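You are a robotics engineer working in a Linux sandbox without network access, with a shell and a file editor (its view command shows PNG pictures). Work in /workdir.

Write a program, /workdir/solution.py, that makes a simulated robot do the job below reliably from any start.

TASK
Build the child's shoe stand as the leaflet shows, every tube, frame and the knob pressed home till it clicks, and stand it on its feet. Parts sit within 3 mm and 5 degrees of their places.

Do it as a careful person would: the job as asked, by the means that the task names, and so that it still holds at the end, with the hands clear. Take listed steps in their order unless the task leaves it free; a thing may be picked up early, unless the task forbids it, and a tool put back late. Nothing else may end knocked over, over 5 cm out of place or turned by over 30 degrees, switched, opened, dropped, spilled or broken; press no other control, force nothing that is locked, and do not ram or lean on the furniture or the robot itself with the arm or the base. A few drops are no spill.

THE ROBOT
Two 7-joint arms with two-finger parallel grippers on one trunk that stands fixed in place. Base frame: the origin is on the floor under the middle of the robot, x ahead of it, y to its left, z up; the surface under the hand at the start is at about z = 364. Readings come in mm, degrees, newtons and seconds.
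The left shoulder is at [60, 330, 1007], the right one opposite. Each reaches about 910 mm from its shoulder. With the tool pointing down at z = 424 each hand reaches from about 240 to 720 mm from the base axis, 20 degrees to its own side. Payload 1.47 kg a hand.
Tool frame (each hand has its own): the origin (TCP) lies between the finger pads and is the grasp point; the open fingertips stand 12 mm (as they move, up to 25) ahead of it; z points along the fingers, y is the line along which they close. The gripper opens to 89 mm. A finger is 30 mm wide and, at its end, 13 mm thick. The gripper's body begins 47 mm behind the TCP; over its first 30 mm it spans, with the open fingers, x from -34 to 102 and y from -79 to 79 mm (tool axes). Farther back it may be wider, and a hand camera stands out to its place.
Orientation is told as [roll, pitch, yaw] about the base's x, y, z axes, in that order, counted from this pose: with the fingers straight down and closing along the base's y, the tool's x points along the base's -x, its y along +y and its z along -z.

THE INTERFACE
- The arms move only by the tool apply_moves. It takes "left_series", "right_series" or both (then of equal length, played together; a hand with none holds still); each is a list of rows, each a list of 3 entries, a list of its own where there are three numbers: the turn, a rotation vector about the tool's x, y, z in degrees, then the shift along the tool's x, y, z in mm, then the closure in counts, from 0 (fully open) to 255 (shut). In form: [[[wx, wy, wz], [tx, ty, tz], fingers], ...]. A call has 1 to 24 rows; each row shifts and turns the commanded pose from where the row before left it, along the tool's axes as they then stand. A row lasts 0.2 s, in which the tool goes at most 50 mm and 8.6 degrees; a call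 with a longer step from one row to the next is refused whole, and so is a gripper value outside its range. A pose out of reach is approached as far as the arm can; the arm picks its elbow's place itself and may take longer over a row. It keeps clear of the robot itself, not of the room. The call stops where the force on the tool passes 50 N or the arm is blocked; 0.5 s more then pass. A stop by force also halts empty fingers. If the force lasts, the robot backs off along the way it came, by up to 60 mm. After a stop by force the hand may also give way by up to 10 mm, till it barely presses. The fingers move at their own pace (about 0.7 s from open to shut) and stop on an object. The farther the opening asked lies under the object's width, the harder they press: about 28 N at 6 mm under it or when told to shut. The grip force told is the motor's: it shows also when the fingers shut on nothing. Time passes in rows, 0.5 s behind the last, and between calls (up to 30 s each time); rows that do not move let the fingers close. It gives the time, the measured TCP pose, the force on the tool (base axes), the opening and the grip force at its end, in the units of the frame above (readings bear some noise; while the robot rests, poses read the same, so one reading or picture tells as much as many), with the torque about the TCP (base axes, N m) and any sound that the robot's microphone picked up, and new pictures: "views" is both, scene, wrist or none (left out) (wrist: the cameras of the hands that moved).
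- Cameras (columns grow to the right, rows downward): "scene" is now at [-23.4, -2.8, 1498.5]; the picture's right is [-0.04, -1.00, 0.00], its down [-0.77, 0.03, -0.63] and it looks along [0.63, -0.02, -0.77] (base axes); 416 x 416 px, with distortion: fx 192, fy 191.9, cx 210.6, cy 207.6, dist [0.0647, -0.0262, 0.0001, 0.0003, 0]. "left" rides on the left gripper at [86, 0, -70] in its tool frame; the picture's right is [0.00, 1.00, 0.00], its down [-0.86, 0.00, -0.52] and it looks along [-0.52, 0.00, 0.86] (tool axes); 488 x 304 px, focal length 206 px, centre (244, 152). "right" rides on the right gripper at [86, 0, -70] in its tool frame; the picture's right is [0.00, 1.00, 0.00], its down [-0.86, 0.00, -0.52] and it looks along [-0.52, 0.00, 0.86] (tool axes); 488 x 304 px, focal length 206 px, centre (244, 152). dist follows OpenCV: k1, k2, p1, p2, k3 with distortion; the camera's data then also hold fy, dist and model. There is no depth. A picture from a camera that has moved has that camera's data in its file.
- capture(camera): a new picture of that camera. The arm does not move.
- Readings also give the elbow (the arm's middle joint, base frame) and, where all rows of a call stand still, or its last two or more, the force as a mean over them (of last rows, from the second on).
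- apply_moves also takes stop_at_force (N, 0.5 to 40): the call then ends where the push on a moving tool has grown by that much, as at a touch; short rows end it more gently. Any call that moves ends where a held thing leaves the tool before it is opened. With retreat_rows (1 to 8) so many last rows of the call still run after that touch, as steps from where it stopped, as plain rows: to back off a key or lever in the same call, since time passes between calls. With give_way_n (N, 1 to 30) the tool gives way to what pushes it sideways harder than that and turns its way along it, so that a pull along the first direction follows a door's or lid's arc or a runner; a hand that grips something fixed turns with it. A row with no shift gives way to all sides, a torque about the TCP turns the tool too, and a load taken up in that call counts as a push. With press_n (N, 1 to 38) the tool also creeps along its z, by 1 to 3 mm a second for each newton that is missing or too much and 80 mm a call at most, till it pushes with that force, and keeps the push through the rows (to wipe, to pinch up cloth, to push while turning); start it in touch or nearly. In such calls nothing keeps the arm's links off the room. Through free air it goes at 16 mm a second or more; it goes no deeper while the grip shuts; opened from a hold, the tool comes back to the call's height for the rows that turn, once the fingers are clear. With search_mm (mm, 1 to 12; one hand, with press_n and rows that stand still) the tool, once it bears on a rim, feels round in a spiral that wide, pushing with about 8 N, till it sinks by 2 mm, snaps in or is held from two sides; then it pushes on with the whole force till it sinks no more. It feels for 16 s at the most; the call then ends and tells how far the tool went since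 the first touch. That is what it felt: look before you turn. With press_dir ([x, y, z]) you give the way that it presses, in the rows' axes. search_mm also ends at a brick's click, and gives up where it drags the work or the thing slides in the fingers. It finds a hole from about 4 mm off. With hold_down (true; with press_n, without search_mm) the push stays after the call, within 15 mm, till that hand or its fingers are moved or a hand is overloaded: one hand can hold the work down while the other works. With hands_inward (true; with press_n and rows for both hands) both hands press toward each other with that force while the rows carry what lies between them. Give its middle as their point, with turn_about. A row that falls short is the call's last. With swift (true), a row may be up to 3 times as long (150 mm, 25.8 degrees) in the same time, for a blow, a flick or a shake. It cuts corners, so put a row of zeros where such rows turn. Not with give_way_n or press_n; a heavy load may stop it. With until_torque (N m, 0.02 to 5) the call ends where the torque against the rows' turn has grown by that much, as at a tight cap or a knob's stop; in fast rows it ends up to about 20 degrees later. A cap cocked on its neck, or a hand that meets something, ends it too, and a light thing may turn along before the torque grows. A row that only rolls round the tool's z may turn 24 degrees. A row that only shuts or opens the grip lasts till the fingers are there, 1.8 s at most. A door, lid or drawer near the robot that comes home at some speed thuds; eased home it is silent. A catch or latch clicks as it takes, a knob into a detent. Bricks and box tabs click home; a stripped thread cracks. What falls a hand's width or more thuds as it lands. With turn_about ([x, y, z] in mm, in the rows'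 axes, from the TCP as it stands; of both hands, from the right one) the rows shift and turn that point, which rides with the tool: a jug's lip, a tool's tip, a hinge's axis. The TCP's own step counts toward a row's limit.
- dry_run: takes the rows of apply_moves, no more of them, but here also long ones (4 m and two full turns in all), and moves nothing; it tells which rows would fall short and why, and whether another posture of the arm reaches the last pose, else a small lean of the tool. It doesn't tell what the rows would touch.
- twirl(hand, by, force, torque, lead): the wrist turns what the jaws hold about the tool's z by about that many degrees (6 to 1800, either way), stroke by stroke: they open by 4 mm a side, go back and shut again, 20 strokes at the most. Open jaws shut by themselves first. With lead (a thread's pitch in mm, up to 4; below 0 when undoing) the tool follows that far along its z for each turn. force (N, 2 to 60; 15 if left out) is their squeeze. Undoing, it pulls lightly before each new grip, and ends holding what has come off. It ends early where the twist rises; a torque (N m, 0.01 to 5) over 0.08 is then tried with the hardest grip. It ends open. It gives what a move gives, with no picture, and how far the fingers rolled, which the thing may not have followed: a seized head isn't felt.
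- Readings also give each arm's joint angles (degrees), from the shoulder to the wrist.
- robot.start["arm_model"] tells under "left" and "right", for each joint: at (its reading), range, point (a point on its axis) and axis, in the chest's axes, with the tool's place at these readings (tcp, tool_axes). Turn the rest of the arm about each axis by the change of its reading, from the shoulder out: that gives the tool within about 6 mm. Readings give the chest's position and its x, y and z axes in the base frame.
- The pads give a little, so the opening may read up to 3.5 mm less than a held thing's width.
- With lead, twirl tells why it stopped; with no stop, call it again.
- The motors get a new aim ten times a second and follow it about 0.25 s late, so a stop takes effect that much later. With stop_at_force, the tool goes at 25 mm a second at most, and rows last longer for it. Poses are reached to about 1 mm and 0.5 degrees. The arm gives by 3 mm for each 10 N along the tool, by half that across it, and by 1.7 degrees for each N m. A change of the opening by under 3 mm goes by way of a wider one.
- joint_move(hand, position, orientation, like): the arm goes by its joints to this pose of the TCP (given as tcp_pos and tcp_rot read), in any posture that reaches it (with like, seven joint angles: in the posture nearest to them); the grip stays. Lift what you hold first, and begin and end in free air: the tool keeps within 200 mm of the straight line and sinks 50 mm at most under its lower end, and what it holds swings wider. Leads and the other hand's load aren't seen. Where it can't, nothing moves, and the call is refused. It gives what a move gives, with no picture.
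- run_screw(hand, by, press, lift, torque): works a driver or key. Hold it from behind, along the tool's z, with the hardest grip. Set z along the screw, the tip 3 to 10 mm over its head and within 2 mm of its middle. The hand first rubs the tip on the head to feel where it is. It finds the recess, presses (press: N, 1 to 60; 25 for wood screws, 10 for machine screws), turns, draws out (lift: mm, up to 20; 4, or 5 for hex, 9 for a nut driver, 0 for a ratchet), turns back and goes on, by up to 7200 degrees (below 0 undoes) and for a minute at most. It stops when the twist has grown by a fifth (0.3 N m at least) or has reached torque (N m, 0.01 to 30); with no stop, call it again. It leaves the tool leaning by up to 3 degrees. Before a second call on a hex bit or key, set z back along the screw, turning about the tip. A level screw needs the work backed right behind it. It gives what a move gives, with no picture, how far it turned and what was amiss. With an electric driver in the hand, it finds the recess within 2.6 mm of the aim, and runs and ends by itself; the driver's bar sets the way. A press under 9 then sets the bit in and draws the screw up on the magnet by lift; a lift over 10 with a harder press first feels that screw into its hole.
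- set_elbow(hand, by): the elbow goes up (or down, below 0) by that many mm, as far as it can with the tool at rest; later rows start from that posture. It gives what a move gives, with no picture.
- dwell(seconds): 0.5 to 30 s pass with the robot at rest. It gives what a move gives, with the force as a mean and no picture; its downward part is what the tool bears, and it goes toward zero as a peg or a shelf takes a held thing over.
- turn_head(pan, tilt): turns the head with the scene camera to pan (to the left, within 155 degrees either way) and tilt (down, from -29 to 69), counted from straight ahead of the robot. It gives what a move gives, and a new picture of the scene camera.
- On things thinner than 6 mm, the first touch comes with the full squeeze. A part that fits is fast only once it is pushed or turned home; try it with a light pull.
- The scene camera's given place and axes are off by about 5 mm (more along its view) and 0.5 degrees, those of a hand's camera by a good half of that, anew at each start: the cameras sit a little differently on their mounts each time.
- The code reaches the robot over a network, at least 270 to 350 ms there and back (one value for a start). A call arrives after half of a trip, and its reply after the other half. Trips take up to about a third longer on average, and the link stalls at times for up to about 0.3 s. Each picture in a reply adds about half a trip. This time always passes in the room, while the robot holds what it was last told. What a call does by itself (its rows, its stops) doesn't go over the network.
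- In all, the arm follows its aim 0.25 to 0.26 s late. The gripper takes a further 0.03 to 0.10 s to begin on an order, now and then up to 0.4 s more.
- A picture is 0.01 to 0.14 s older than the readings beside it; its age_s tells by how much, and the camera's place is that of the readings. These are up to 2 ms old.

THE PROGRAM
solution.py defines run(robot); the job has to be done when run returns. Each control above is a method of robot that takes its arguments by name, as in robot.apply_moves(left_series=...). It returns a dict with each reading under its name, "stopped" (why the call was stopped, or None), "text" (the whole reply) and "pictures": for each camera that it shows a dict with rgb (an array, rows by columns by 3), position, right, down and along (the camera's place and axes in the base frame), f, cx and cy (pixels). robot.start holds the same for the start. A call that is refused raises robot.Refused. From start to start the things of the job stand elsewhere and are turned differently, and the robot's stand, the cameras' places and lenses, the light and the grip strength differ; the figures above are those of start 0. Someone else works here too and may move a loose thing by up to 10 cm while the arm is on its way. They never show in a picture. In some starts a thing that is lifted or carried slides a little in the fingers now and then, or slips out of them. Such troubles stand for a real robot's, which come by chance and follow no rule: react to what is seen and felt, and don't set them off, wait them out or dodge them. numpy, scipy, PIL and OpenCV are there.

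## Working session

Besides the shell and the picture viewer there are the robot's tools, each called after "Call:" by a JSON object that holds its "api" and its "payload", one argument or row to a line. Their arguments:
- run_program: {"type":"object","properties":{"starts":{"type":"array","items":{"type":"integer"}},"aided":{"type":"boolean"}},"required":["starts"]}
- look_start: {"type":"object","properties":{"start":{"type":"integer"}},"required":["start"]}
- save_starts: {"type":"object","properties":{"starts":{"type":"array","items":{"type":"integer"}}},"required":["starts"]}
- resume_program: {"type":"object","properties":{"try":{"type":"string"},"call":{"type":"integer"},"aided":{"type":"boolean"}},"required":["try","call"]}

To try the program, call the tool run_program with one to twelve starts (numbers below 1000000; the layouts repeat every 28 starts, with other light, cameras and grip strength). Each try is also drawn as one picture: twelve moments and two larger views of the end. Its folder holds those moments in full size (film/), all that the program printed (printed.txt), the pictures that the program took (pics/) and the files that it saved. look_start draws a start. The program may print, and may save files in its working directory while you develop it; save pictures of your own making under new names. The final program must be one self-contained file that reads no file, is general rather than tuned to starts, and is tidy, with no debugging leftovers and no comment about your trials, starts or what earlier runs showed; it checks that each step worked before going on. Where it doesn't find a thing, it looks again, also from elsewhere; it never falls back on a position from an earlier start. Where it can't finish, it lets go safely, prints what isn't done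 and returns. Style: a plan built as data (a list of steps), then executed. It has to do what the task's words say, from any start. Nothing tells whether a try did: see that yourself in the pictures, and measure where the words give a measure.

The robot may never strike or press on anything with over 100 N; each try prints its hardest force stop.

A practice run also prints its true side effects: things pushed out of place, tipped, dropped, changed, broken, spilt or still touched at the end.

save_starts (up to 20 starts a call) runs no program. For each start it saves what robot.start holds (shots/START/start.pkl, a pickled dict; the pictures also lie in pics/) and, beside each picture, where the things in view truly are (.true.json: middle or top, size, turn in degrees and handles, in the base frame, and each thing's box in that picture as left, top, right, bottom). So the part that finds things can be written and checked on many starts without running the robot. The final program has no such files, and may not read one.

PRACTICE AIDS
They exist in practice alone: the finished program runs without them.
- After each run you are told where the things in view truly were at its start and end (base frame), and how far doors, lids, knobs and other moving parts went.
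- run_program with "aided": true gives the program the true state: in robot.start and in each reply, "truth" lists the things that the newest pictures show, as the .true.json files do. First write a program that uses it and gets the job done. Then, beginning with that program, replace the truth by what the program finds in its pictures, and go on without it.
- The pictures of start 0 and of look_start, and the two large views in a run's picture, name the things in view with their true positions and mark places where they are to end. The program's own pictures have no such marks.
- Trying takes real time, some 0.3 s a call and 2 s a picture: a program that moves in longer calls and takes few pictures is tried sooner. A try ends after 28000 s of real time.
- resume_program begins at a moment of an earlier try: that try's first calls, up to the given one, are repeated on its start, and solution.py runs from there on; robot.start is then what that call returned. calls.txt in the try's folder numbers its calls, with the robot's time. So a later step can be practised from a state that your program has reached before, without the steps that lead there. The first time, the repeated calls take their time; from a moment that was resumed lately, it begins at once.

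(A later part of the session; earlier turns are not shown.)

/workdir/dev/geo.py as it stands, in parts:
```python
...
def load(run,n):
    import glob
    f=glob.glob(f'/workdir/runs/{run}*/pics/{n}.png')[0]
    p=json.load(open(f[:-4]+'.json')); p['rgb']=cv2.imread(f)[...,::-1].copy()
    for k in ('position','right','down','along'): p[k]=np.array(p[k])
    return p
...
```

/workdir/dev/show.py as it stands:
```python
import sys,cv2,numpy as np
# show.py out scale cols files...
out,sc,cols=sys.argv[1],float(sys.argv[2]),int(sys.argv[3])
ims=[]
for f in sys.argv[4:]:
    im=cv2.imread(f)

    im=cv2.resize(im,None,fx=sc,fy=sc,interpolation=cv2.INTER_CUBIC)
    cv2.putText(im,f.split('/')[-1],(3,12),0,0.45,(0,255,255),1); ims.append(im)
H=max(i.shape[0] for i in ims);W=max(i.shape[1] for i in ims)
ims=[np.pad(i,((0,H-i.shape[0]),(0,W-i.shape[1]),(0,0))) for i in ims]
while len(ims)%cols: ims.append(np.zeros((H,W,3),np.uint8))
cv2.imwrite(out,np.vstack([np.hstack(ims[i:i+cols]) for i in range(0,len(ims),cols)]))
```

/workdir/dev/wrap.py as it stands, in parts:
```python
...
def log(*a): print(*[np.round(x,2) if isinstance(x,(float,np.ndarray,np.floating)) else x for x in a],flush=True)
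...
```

Call:
{"api": "run_program", "payload": {
  "starts": [101,102,103],
  "aided": true
}}

```text
start 101: the program ran to its end; ended at 268 s after 132 calls; force stops 0; side effects: none; picture: runs/010_start101/film.png
truly, at the start (base frame, mm): blue side frame middle [722.0, 105.0, 750.0], turned -94.0 degrees; shelf tube middle [699.0, 298.0, 815.0], turned -97.0 degrees; shelf tube middle [705.0, 344.0, 815.0], turned -97.0 degrees; shelf tube middle [710.0, 391.0, 815.0], turned -97.0 degrees; shelf tube middle [716.0, 438.0, 815.0], turned -97.0 degrees; white middle frame middle [887.0, 334.0, 755.0], turned -94.0 degrees; shelf tube middle [710.0, -81.0, 815.0], turned -90.0 degrees; shelf tube middle [710.0, -128.0, 815.0], turned -90.0 degrees; shelf tube middle [710.0, -175.0, 815.0], turned -90.0 degrees; shelf tube middle [710.0, -222.0, 815.0], turned -90.0 degrees; handrail tube middle [710.0, -269.0, 815.0], turned -90.0 degrees; red side frame middle [852.0, -145.0, 755.0], turned -94.0 degrees; hanging knob middle [664.0, -81.0, 782.0], turned 155.0 degrees
truly, at the end (base frame, mm): blue side frame middle [702.0, 99.0, 750.0], turned -179.0 degrees; shelf tube middle [782.0, 52.0, 818.0], turned -111.0 degrees; shelf tube middle [781.0, 148.0, 818.0], turned -104.0 degrees; shelf tube middle [667.0, 51.0, 818.0], turned -114.0 degrees; shelf tube middle [666.0, 147.0, 818.0], turned -107.0 degrees; handrail tube middle [592.0, 98.0, 818.0], turned -112.0 degrees; white middle frame middle [702.0, 99.0, 891.0], turned -179.0 degrees; shelf tube middle [710.0, -81.0, 815.0], turned -90.0 degrees; shelf tube middle [710.0, -128.0, 815.0], turned -90.0 degrees; shelf tube middle [710.0, -175.0, 815.0], turned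 -90.0 degrees; shelf tube middle [710.0, -222.0, 815.0], turned -90.0 degrees; handrail tube middle [710.0, -269.0, 815.0], turned -90.0 degrees; red side frame middle [852.0, -145.0, 755.0], turned -94.0 degrees; hanging knob middle [664.0, -81.0, 782.0], turned 155.0 degrees; parts board middle [681.0, 395.0, 753.0], turned -97.0 degrees
3 [ 0.84  0.04 -0.05]
   # 48 ['heard: snap']
  press 10 [ 1.17 -0.38  0.13] [ 0.1 -0.2  0.4] 12.5 1
== 3 press the other lower shelf tube into the blue frame call 50 t 119.8 178
   see left 120 1.0 [0.05 0.37 0.04]
  took tube 12.6 [-1.97  0.53  0.18  0.07 -0.1   0.06]
   see blue 192 0.88 [-1.27  0.58  0.05]
   # 63 ['heard: snap']
  press 10 [1.01 0.35 0.02] [ 1.1 -0.3  0.2] 12.6 1
== 4 press an upper shelf tube into the blue frame call 65 t 145.4 213
   see left 143 1.0 [-0.42 -0.22 -0.13]
  took tube 12.9 [0.66 1.32 0.1  0.04 0.   0.13]
   see blue 265 0.87 [-0.65 -0.03  0.11]
   # 78 ['heard: snap']
  press 10 [ 0.7  -0.73  0.13] [-0.9 -0.9  0. ] 12.9 1
== 5 press the other upper shelf tube into the blue frame call 80 t 170.5 250
   see left 132 0.96 [-0.07 -0.66  0.38]
  took tube 13.0 [-2.41 -1.14  1.68 -0.06  0.   -0.08]
   see blue 283 0.84 [-0.62  0.18  0.04]
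   # 92 ['heard: snap']
  press 10 [-0.39  0.31 -0.19] [0.  0.2 0.6] 13.0 1
== 6 press a handrail tube into the blue frame call 94 t 195.1 289
   see left 168 0.96 [-0.03  0.07 -0.5 ]
  took tube 18.0 [-0.59  0.04 -0.71 -0.22  0.4   0.47]
   see blue 313 0.91 [-0.37  0.72  0.09]
   # 108 ['heard: snap']
  press 10 [ 0.57  0.55 -0.57] [-1.  -0.3 -0.2] 18.0 1
== 7 press the white frame on call 110 t 221.5 329
  review white 0.19 0.19 6.32
  review red 0.26 0.26 2.83
  review left 0.17 0.17 2.83
  review right 0.15 0.15 10.2
  plan left [35.   -6.72 29.93] 90.0 45.0 4 [ 700.61   98.18  876.      0.     -0.   -179.68]
   see white 403 0.98 [ 1.15  1.08 -0.21]
  took white 11.9 [-1.06 -0.06  0.66 -0.05 -0.2   0.35]
  in hand [ 0.15  1.2  -0.32  0.11 -0.01 -0.13] 507 0.91 11.9
  in hand [-0.23  0.15 -0.08 -0.   -0.02 -0.05] 529 0.95 11.9
   see blue 118 0.91 [-0.97 -0.23  0.24]
   # 127 ['heard: snap']
  press 5 [-0.63  0.64 -0.75] [ 0.   0.3 -0.5] 11.9 1
   see white 389 0.95 [ 0.58 -0.35 -0.02]
== 8 press a lower shelf tube into the white frame call 130 t 259.6 397
TROUBLE 130 no tube is left within reach
TROUBLE 132 no tube is left within reach
TROUBLE 132 no tube is left within reach
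TROUBLE 132 no tube is left within reach
Stopped: no tube is left within reach. Not done: press a lower shelf tube into the white frame; press the other lower shelf tube into the white frame; press an upper shelf tube into the white frame; press the other upper shelf tube into the white frame; press a handrail tube into the white frame; press the red frame on; press the knob on; stand it on its feet.
end 132 406

start 102: the program ran to its end; ended at 516 s after 260 calls; force stops 0; side effects: none; picture: runs/010_start102/film.png
truly, at the start (base frame, mm): blue side frame middle [660.0, 5.0, 750.0], turned -90.0 degrees; shelf tube middle [673.0, 205.0, 815.0], turned -82.0 degrees; shelf tube middle [667.0, 251.0, 815.0], turned -82.0 degrees; shelf tube middle [661.0, 298.0, 815.0], turned -82.0 degrees; shelf tube middle [654.0, 345.0, 815.0], turned -82.0 degrees; handrail tube middle [648.0, 391.0, 815.0], turned -82.0 degrees; white middle frame middle [808.0, 245.0, 755.0], turned -90.0 degrees; shelf tube middle [660.0, -181.0, 815.0], turned -90.0 degrees; shelf tube middle [660.0, -228.0, 815.0], turned -90.0 degrees; shelf tube middle [660.0, -275.0, 815.0], turned -90.0 degrees; shelf tube middle [660.0, -322.0, 815.0], turned -90.0 degrees; handrail tube middle [660.0, -369.0, 815.0], turned -90.0 degrees; red side frame middle [864.0, -335.0, 755.0], turned 164.0 degrees; hanging knob middle [592.0, -305.0, 782.0], turned 73.0 degrees
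truly, at the end (base frame, mm): blue side frame middle [563.0, -4.0, 865.0], turned 76.0 degrees; shelf tube middle [632.0, -52.0, 785.0], turned -89.0 degrees; shelf tube middle [631.0, 44.0, 785.0], turned -89.0 degrees; shelf tube middle [632.0, -51.0, 900.0], turned -89.0 degrees; shelf tube middle [631.0, 45.0, 900.0], turned -89.0 degrees; handrail tube middle [631.0, -3.0, 975.0], turned -89.0 degrees; white middle frame middle [705.0, -3.0, 865.0], turned 62.0 degrees; shelf tube middle [777.0, 46.0, 785.0], turned -89.0 degrees; shelf tube middle [777.0, 46.0, 900.0], turned -89.0 degrees; shelf tube middle [778.0, -50.0, 900.0], turned -89.0 degrees; handrail tube middle [778.0, -2.0, 975.0], turned -89.0 degrees; red side frame middle [850.0, -1.0, 865.0], turned -26.0 degrees; parts board middle [631.0, 294.0, 753.0], turned -82.0 degrees; parts board middle [629.0, -275.0, 753.0], turned -90.0 degrees
 [ 0.24 -0.76  0.23]
  took tube 12.9 [ 0.15 -0.04  0.19 -0.17  0.1  -0.07]
   see white 216 0.84 [-0.08 -0.57  0.1 ]
   # 171 ['heard: snap']
  press 10 [-0.36 -0.36  0.52] [-0.4 -0.8  0.1] 12.9 1
== 11 press the other upper shelf tube into the white frame call 173 t 344.8 541
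   see right 133 0.99 [ 0.32 -0.47  0.12]
  took tube 12.8 [ 2.04 -0.06 -0.66 -0.18 -0.1  -0.05]
   see white 205 0.68 [-0.1  -0.02 -0.17]
   # 185 ['heard: snap']
  press 10 [0.74 0.16 0.98] [ 0.2  0.2 -0.4] 12.8 1
== 12 press a handrail tube into the white frame call 187 t 370.9 583
   see right 183 1.0 [ 0.05 -0.18 -0.09]
  took tube 18.1 [ 0.09  0.57 -0.33 -0.04  0.1  -0.14]
   see white 246 0.78 [-0.77 -0.44  0.19]
   # 200 ['heard: snap']
  press 10 [-0.14 -0.65  0.26] [0.3 0.  0.5] 18.1 1
== 13 press the red frame on call 202 t 397.3 618
  review red 0.31 0.31 2.83
  review left 0.18 0.18 2.83
  review right 0.17 0.17 2.83
  plan right [-13.23  78.    30.67] 180.0 35.0 5 [ 647.58   -1.82 1022.     -0.     -0.   -179.97]
   see red 375 0.83 [ 0.6   1.13 -0.05]
TROUBLE 211 something was in the way of the right hand
  review red 0.05 0.3 80.05
  find red [ 881.41 -413.03  740.  ] (array([ 881.25454436, -411.11808087,  740.00001044,   -0.00000098,    0.00000603,  163.95362908]), 282, 0.7943661971830986)
  review left 0.18 0.18 2.83
  review right 0.17 0.17 2.83
  plan right [ 88.51 -42.01  30.72] 242.85 30.0 5 [ 647.58   -1.82 1022.     -0.     -0.   -179.97]
   see red 418 0.86 [-0.08 -0.39  0.02]
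  took red 12.2 [-1.69  0.52 -0.38  0.19 -0.1  -0.33]
  in hand [-1.11 -1.67 -1.32  0.5   0.85  1.04] 349 0.96 12.2
  in hand [ 0.15  0.17 -0.13 -0.05 -0.24 -0.13] 338 0.93 12.2
   see white 86 0.9 [0.25 0.05 0.08]
   # 228 ['heard: snap']
  press 5 [ 0.94  0.47 -2.12] [-0.5  0.3  0.9] 12.2 1
   see red 428 0.86 [ 0.31  0.11 -0.02]
== 14 press the knob on call 231 t 455.0 720
   see knob 33 0.92 [-1.6  -0.98 -0.  ]
  took knob 26.9 [ 0.2  -0.63  0.25 -0.16  0.1  -0.12]
   see red 430 0.87 [-0.29 -0.32  0.09]
   # 243 ['heard: snap']
  press 10 [0.36 0.14 0.69] [ 1.  -0.9  1.5] 26.9 1
== 15 stand it on its feet call 245 t 481.0 765
  raise right [110.   0. 190.] 205.0 112.0
  stack [(98, 0.61, [-0.8, -1.0, 0.2]), (117, 0.51, [-1.5, -0.6, 0.0]), (105, 0.35, [1.1, -1.1, 0.1])]
  stands [(116, 0.65, [-14.4, -6.7, -10.2, 3.2, 2.1, -2.4]), (96, 0.42, [0.1, 0.5, -0.6, -0.5, 0.1, -0.1]), (204, 0.7, [-1.6, -2.1, 1.0, 0.9, -0.0, 0.1])]
The shoe stand is built and stands on its feet.
end 260 827

start 103: the program ran to its end; ended at 603 s after 305 calls; force stops 0; side effects: none; picture: runs/010_start103/film.png
truly, at the start (base frame, mm): blue side frame middle [641.0, 8.0, 750.0], turned -91.0 degrees; shelf tube middle [647.0, 186.0, 815.0], turned -85.0 degrees; shelf tube middle [642.0, 233.0, 815.0], turned -85.0 degrees; shelf tube middle [638.0, 279.0, 815.0], turned -85.0 degrees; shelf tube middle [633.0, 326.0, 815.0], turned -85.0 degrees; handrail tube middle [629.0, 373.0, 815.0], turned -85.0 degrees; white middle frame middle [792.0, 246.0, 755.0], turned -91.0 degrees; shelf tube middle [660.0, -181.0, 815.0], turned -90.0 degrees; shelf tube middle [660.0, -228.0, 815.0], turned -90.0 degrees; shelf tube middle [660.0, -275.0, 815.0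], turned -90.0 degrees; shelf tube middle [660.0, -322.0, 815.0], turned -90.0 degrees; handrail tube middle [660.0, -369.0, 815.0], turned -90.0 degrees; red side frame middle [811.0, -331.0, 755.0], turned -79.0 degrees; hanging knob middle [586.0, -290.0, 782.0], turned -65.0 degrees
truly, at the end (base frame, mm): blue side frame middle [572.0, -8.0, 865.0], turned 68.0 degrees; shelf tube middle [636.0, -62.0, 785.0], turned -95.0 degrees; shelf tube middle [644.0, 34.0, 785.0], turned -95.0 degrees; shelf tube middle [636.0, -62.0, 900.0], turned -95.0 degrees; shelf tube middle [645.0, 34.0, 900.0], turned -95.0 degrees; handrail tube middle [640.0, -14.0, 975.0], turned -95.0 degrees; white middle frame middle [713.0, -21.0, 865.0], turned -61.0 degrees; shelf tube middle [790.0, 20.0, 785.0], turned -95.0 degrees; shelf tube middle [781.0, -75.0, 785.0], turned -95.0 degrees; shelf tube middle [790.0, 20.0, 900.0], turned -95.0 degrees; shelf tube middle [781.0, -75.0, 900.0], turned -95.0 degrees; handrail tube middle [786.0, -28.0, 975.0], turned -95.0 degrees; red side frame middle [858.0, -34.0, 865.0], turned -27.0 degrees; parts board middle [608.0, 277.0, 753.0], turned -85.0 degrees; parts board middle [630.0, -276.0, 753.0], turned -90.0 degrees
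 0.59] [-1.2 -0.9 -0.6] 12.8 1
== 11 press the other upper shelf tube into the white frame call 193 t 380.1 590
   see right 128 1.0 [-0.41 -0.36 -0.13]
  took tube 12.6 [ 1.57  1.07 -1.42  0.    0.4   0.21]
   see white 219 0.73 [-1.41 -1.02 -0.1 ]
   # 207 ['heard: snap']
  press 10 [ 0.04 -0.77  0.29] [ 0.3 -0.1  0.6] 12.6 1
== 12 press a handrail tube into the white frame call 209 t 407.1 627
   see right 166 0.97 [ 0.44 -0.42  0.27]
  took tube 18.2 [ 0.17 -0.3  -0.05  0.11 -0.1   0.18]
   see white 251 0.84 [-0.03  0.69  0.25]
   # 223 ['heard: snap']
  press 10 [-1.19  0.61  0.11] [-0.8 -1.1  1.2] 18.2 1
== 13 press the red frame on call 225 t 434.2 673
  review red 0.3 0.3 2.83
  review left 0.18 0.18 2.83
  review right 0.17 0.17 2.83
  plan right [-14.36 -78.    30.54] 180.0 25.0 5 [ 647.06   -7.48 1022.      0.     -0.   -179.33]
   see red 413 0.91 [-1.11 -0.29 -0.04]
  took red 11.8 [-1.12  0.9   0.06  0.16 -0.2   0.08]
  in hand [ 0.04  0.21 -0.01  0.27 -0.06 -0.12] 356 0.98 11.8
  in hand [-0.14  0.31  0.08 -0.07 -0.08  0.23] 359 0.98 11.8
   see white 112 0.94 [1.38 0.53 0.12]
   # 241 ['heard: snap']
  press 5 [-1.18 -0.52 -0.8 ] [-0.3  0.8 -1.8] 11.8 1
   see red 449 0.98 [0.64 0.59 0.04]
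== 14 press the knob on call 244 t 473.6 745
   see knob 34 0.94 [ 0.26 -0.92 -0.  ]
  took knob 26.7 [-0.22  0.33 -2.24  0.15 -0.2  -0.14]
   see red 465 0.95 [ 0.13 -0.46  0.16]
   # 258 ['heard: snap']
  press 10 [ 0.18 -0.52 -0.72] [-0.3  1.2  1. ] 26.7 1
== 15 stand it on its feet call 260 t 502.3 794
  raise left [110.   0. 115.] 155.0 105.0
  stack [(157, 0.72, [0.9, 0.3, 0.2]), (70, 0.42, [0.5, 1.4, 2.3]), (0, 0, [14.2, -17.2, -5.1])]
TROUBLE 269 the left arm did not get there (out of reach)
  recover stand 17.1 [ 680.41   -9.17 1007.48  153.6   -15.1     6.1 ]
  raise left [110.   0. 115.] 155.0 105.0
  stack [(37, 0.17, [-11.2, -7.3, 1.5]), (35, 0.23, [-17.7, 14.8, -15.0]), (13, 0.33, [-19.4, -13.8, -2.4])]
TROUBLE 283 the hand did not get hold of the handrail
  raise left [110.   0. 115.] 155.0 105.0
  stack [(39, 0.18, [-13.3, -5.6, 1.6]), (38, 0.28, [-26.4, 10.7, -2.7]), (0, 0, [16.4, -15.5, -1.5])]
TROUBLE 293 the hand did not get hold of the handrail
  raise left [110.   0. 115.] 155.0 105.0
  stack [(38, 0.17, [-13.2, -3.4, 2.9]), (36, 0.23, [-15.6, -6.0, 4.9]), (0, 0, [10.5, -15.9, -1.4])]
TROUBLE 303 the hand did not get hold of the handrail
Stopped: the hand did not get hold of the handrail. Not done: stand it on its feet.
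end 305 945
```

```bash
cd /workdir; for r in runs/01[0-2]*; do echo $r; grep -E "TROUBLE|STOP|Stopped|Error|spotted|find|search|^end|built" $r/printed.txt | cut -c1-260 | head -20; done
```

```text
runs/010_start101
== 0 find the parts call 0 t 0.0 0
TROUBLE 130 no tube is left within reach
TROUBLE 132 no tube is left within reach
TROUBLE 132 no tube is left within reach
TROUBLE 132 no tube is left within reach
Stopped: no tube is left within reach. Not done: press a lower shelf tube into the white frame; press the other lower shelf tube into the white frame; press an upper shelf tube into the white frame; press the other upper shelf tube into the white frame; press 
end 132 406
runs/010_start102
== 0 find the parts call 0 t 0.0 0
TROUBLE 211 something was in the way of the right hand
  find red [ 881.41 -413.03  740.  ] (array([ 881.25454436, -411.11808087,  740.00001044,   -0.00000098,    0.00000603,  163.95362908]), 282, 0.7943661971830986)
The shoe stand is built and stands on its feet.
end 260 827
runs/010_start103
== 0 find the parts call 0 t 0.0 0
TROUBLE 30 something was in the way of the left hand
   spotted blue 421 0.84 [24.33 85.2  -1.18]
TROUBLE 269 the left arm did not get there (out of reach)
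TROUBLE 283 the hand did not get hold of the handrail
TROUBLE 293 the hand did not get hold of the handrail
TROUBLE 303 the hand did not get hold of the handrail
Stopped: the hand did not get hold of the handrail. Not done: stand it on its feet.
end 305 945
```

```bash
cd /workdir; python - <<'E'
import pickle,numpy as np
L=pickle.load(open('runs/010_start103/log.pkl','rb'))
for n,name,k,r in L:
    if 262<=n<=273:
        print(n,name,len(k.get('left_series',[])),r.get('clock'),r.get('left_tcp_pos'),r.get('left_tcp_rot'),r.get('left_force'),r.get('left_joint angles'),r.get('left_elbow'),[l[:200] for l in r['text'].split('\n') if ':' not in l[:28] or 'short' in l])
E
head -22 runs/010_start103/printed.txt | cut -c1-250
```

```text
262 dry_run 19 None None None None None None ['every row is in reach']
263 apply_moves 16 510.8 [470.9, 17.0, 840.7] [179.5, 75.1, -24.6] [0.4, 0.9, -0.3] [85.9, 82.5, -34.8, 126.2, 54.2, -91.5, 41.2] [113.0, 37.2, 1004.2] ["left joints allow a turn about the tool's z of: [140.0, -130.0]"]
264 capture 0 None None None None None None ['taken']
265 apply_moves 4 513.2 [537.1, -7.6, 857.5] [179.7, 74.9, -24.5] [1.0, -1.0, -0.3] [89.1, 90.7, -48.1, 117.6, 53.4, -76.6, 46.6] [102.7, 36.4, 969.2] ["left joints allow a turn about the tool's z of: [110.0, -150.0]"]
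266 apply_moves 1 514.2 [536.1, -8.3, 856.9] [179.6, 75.0, -24.5] [-0.3, -0.2, -0.2] [89.2, 90.5, -47.9, 117.7, 53.5, -76.6, 46.4] [103.3, 37.4, 968.5] ["left joints allow a turn about the tool's z of: [110.0, -150.0]"]
267 apply_moves 1 516.4 [536.3, -8.6, 857.0] [179.6, 75.3, -24.2] [-0.3, 0.5, -1.5] [89.4, 90.1, -47.8, 117.9, 53.5, -76.1, 46.0] [103.8, 37.6, 970.6] ["left joints allow a turn about the tool's z of: [110.0, -150.0]"]
268 apply_moves 24 522.4 [615.9, -6.3, 1018.2] [28.1, 32.8, -173.0] [0.3, 0.7, 6.0] [4.4, 11.6, 27.4, 115.0, 1.3, 12.9, 26.7] [161.2, 296.3, 1284.3] ["left joints allow a turn about the tool's z of: [250.0, -160.0]"]
269 apply_moves 6 524.4 [681.3, -8.2, 1008.7] [26.4, 15.1, -173.9] [3.7, -0.6, 19.9] [4.7, 30.3, 26.5, 83.0, 3.0, 43.1, 25.8] [246.5, 290.7, 1234.9] ["left joints allow a turn about the tool's z of: [230.0, -160.0]"]
270 capture 0 None None None None None None ['taken']
271 apply_moves 14 526.6 [679.9, -8.0, 998.1] [26.4, 14.7, -174.0] [0.9, 0.9, -5.1] [4.7, 30.5, 26.4, 84.2, 3.5, 42.1, 25.4] [247.5, 289.4, 1237.9] ["left joints allow a turn about the tool's z of: [230.0, -160.0]", "stopped in row 4 (left hand): the force on the tool changed by as much as was asked; the commanded pose now lies on the row's line, as far along as the tool got"]
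272 apply_moves 1 528.8 [681.0, -7.8, 1000.3] [26.4, 15.1, -173.9] [0.5, 0.8, 0.3] [4.9, 30.4, 26.2, 84.1, 3.3, 42.0, 25.4] [245.4, 290.5, 1237.6] ["left joints allow a turn about the tool's z of: [230.0, -160.0]"]
273 apply_moves 3 530.3 [681.3, -9.5, 1050.6] [26.4, 15.1, -173.9] [0.1, -1.3, 0.0] [5.8, 29.2, 26.0, 77.4, 3.0, 49.5, 27.0] [242.3, 292.3, 1242.8] ["left joints allow a turn about the tool's z of: [220.0, -160.0]"]
== 0 find the parts call 0 t 0.0 0
calib [-0.16  2.37  3.54 -0.14 -0.12 -0.31] 0.26 {'blue': 4, 'white': 4, 'left': 4}
calib [-0.15  2.53  3.65 -0.12 -0.12 -0.35] 0.25 {'blue': 4, 'white': 4, 'left': 4}
stock left 0 -94.0 [0.47 0.8  0.82 0.84 0.8  0.84 0.79 0.77 0.9  0.97]
calib [ 1.79  4.02 -1.65 -0.4  -0.15 -0.19] 0.23 {'blue': 4, 'white': 2, 'red': 3, 'right': 3}
calib [ 2.05  4.03 -1.62 -0.39 -0.18 -0.22] 0.21 {'blue': 4, 'white': 2, 'red': 3, 'right': 3}
stock right 0 94.0 [0.49 0.77 0.7  0.73 0.27 1.15 1.1  1.36 0.98 0.96]
knobs [[586.0, -290.0, 767.0], [586.0, -290.0, 767.0]]
{'blue': [640.0, 7.4, 740.0, -90.6], 'white': [790.0, 245.6, 740.0, -90.5], 'red': [810.6, -331.5, 740.0, -79.4], 'left': [607.2, 275.2, 740.0, -84.5], 'right': [629.3, -275.5, 740.0, -89.9], 'knob': [586.0, -290.0, 767.0, -0.0]} 512.0 948.0 (-532.0,
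== 1 lay the blue frame in front call 21 t 59.5 94
  plan left [35.   -0.32 30.15] 90.0 20.0 4 [647.    -0.15 740.     0.     0.   180.  ]
   see blue 488 0.92 [0.45 0.66 0.05]
TROUBLE 30 something was in the way of the left hand
  plan left [35.   -0.32 30.15] 90.0 20.0 4 [647.    -0.15 740.     0.     0.   180.  ]
   see blue 12 0.02 [ 2.02  3.23 -0.87]
   spotted blue 421 0.84 [24.33 85.2  -1.18]
  plan left [35.   -1.12 30.72] 90.0 30.0 4 [647.    -0.15 740.     0.     0.   180.  ]
   see blue 419 0.85 [ 0.05 -0.04  0.04]
  took blue 12.2 [ 2.5   1.21  0.04 -0.11  0.2   0.19]
  in hand [-0.21 -0.29 -0.08 -0.12 -0.11  0.09] 507 0.9 12.2
  in hand [-0.04  0.15 -0.2   0.22  0.15 -0.03] 518 0.92 12.2
   see blue 374 0.79 [ 1.97  0.69 -0.12]
```

```bash
cd /workdir; ls runs/010_start103/pics | grep png | tail -6; ls runs/010_start103/film; python - <<'E'
import pickle,numpy as np
L=pickle.load(open('runs/010_start103/log.pkl','rb'))
for n,name,k,r in L:
    if n in (264,270,279):
        print(n,[(t['name'],t['centre'],t.get('yaw'),t.get('size')) for t in r['truth'] if 'frame' in t['name'] or 'handrail' in t['name']])
    if n in (267,268,269,271): print(n,r['left_gripper_force'],r['left_opening'],r['left_ft_torque'])
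E
f=$(ls runs/010_start103/pics/*left.png | tail -5 | head -2); python dev/show.py dev/a.png 1.3 2 $f
```

```text
293_right.png
303_left.png
310_left.png
317_left.png
330_left.png
340_left.png
00_0s.png
01_25s.png
02_71s.png
03_100s.png
04_126s.png
05_159s.png
06_200s.png
07_251s.png
08_306s.png
09_406s.png
10_493s.png
11_603s.png
264 [('blue side frame', [645.0, -8.0, 750.0], -179.0, [250.0, 168.0, 20.0]), ('handrail tube', [535.0, -11.0, 818.0], -124.0, [18.0, 18.0, 140.0]), ('white middle frame', [645.0, -8.0, 891.0], -179.0, [250.0, 168.0, 30.0]), ('handrail tube', [535.0, -11.0, 964.0], -56.0, [18.0, 18.0, 140.0]), ('red side frame', [645.0, -8.0, 1037.0], -179.0, [250.0, 168.0, 29.0])]
267 23.4 17.5 [-0.01, 0.14, 0.04]
268 22.8 17.5 [0.09, -0.26, -0.01]
269 22.9 17.1 [0.09, 0.04, -0.07]
270 [('blue side frame', [609.0, 31.0, 884.0], -116.0, [250.0, 168.0, 20.0]), ('handrail tube', [648.0, -12.0, 1000.0], -86.0, [18.0, 18.0, 140.0]), ('white middle frame', [742.0, 49.0, 928.0], -116.0, [250.0, 168.0, 30.0]), ('handrail tube', [786.0, 6.0, 1046.0], -55.0, [18.0, 18.0, 140.0]), ('red side frame', [879.0, 67.0, 974.0], -116.0, [250.0, 168.0, 29.0])]
271 22.7 17.5 [-0.1, 0.23, 0.01]
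279 [('blue side frame', [572.0, -8.0, 865.0], 68.0, [250.0, 168.0, 20.0]), ('handrail tube', [640.0, -14.0, 975.0], -95.0, [18.0, 18.0, 140.0]), ('white middle frame', [713.0, -21.0, 865.0], -61.0, [250.0, 168.0, 30.0]), ('handrail tube', [786.0, -28.0, 975.0], -95.0, [18.0, 18.0, 140.0]), ('red side frame', [858.0, -34.0, 865.0], -27.0, [250.0, 168.0, 29.0])]
```

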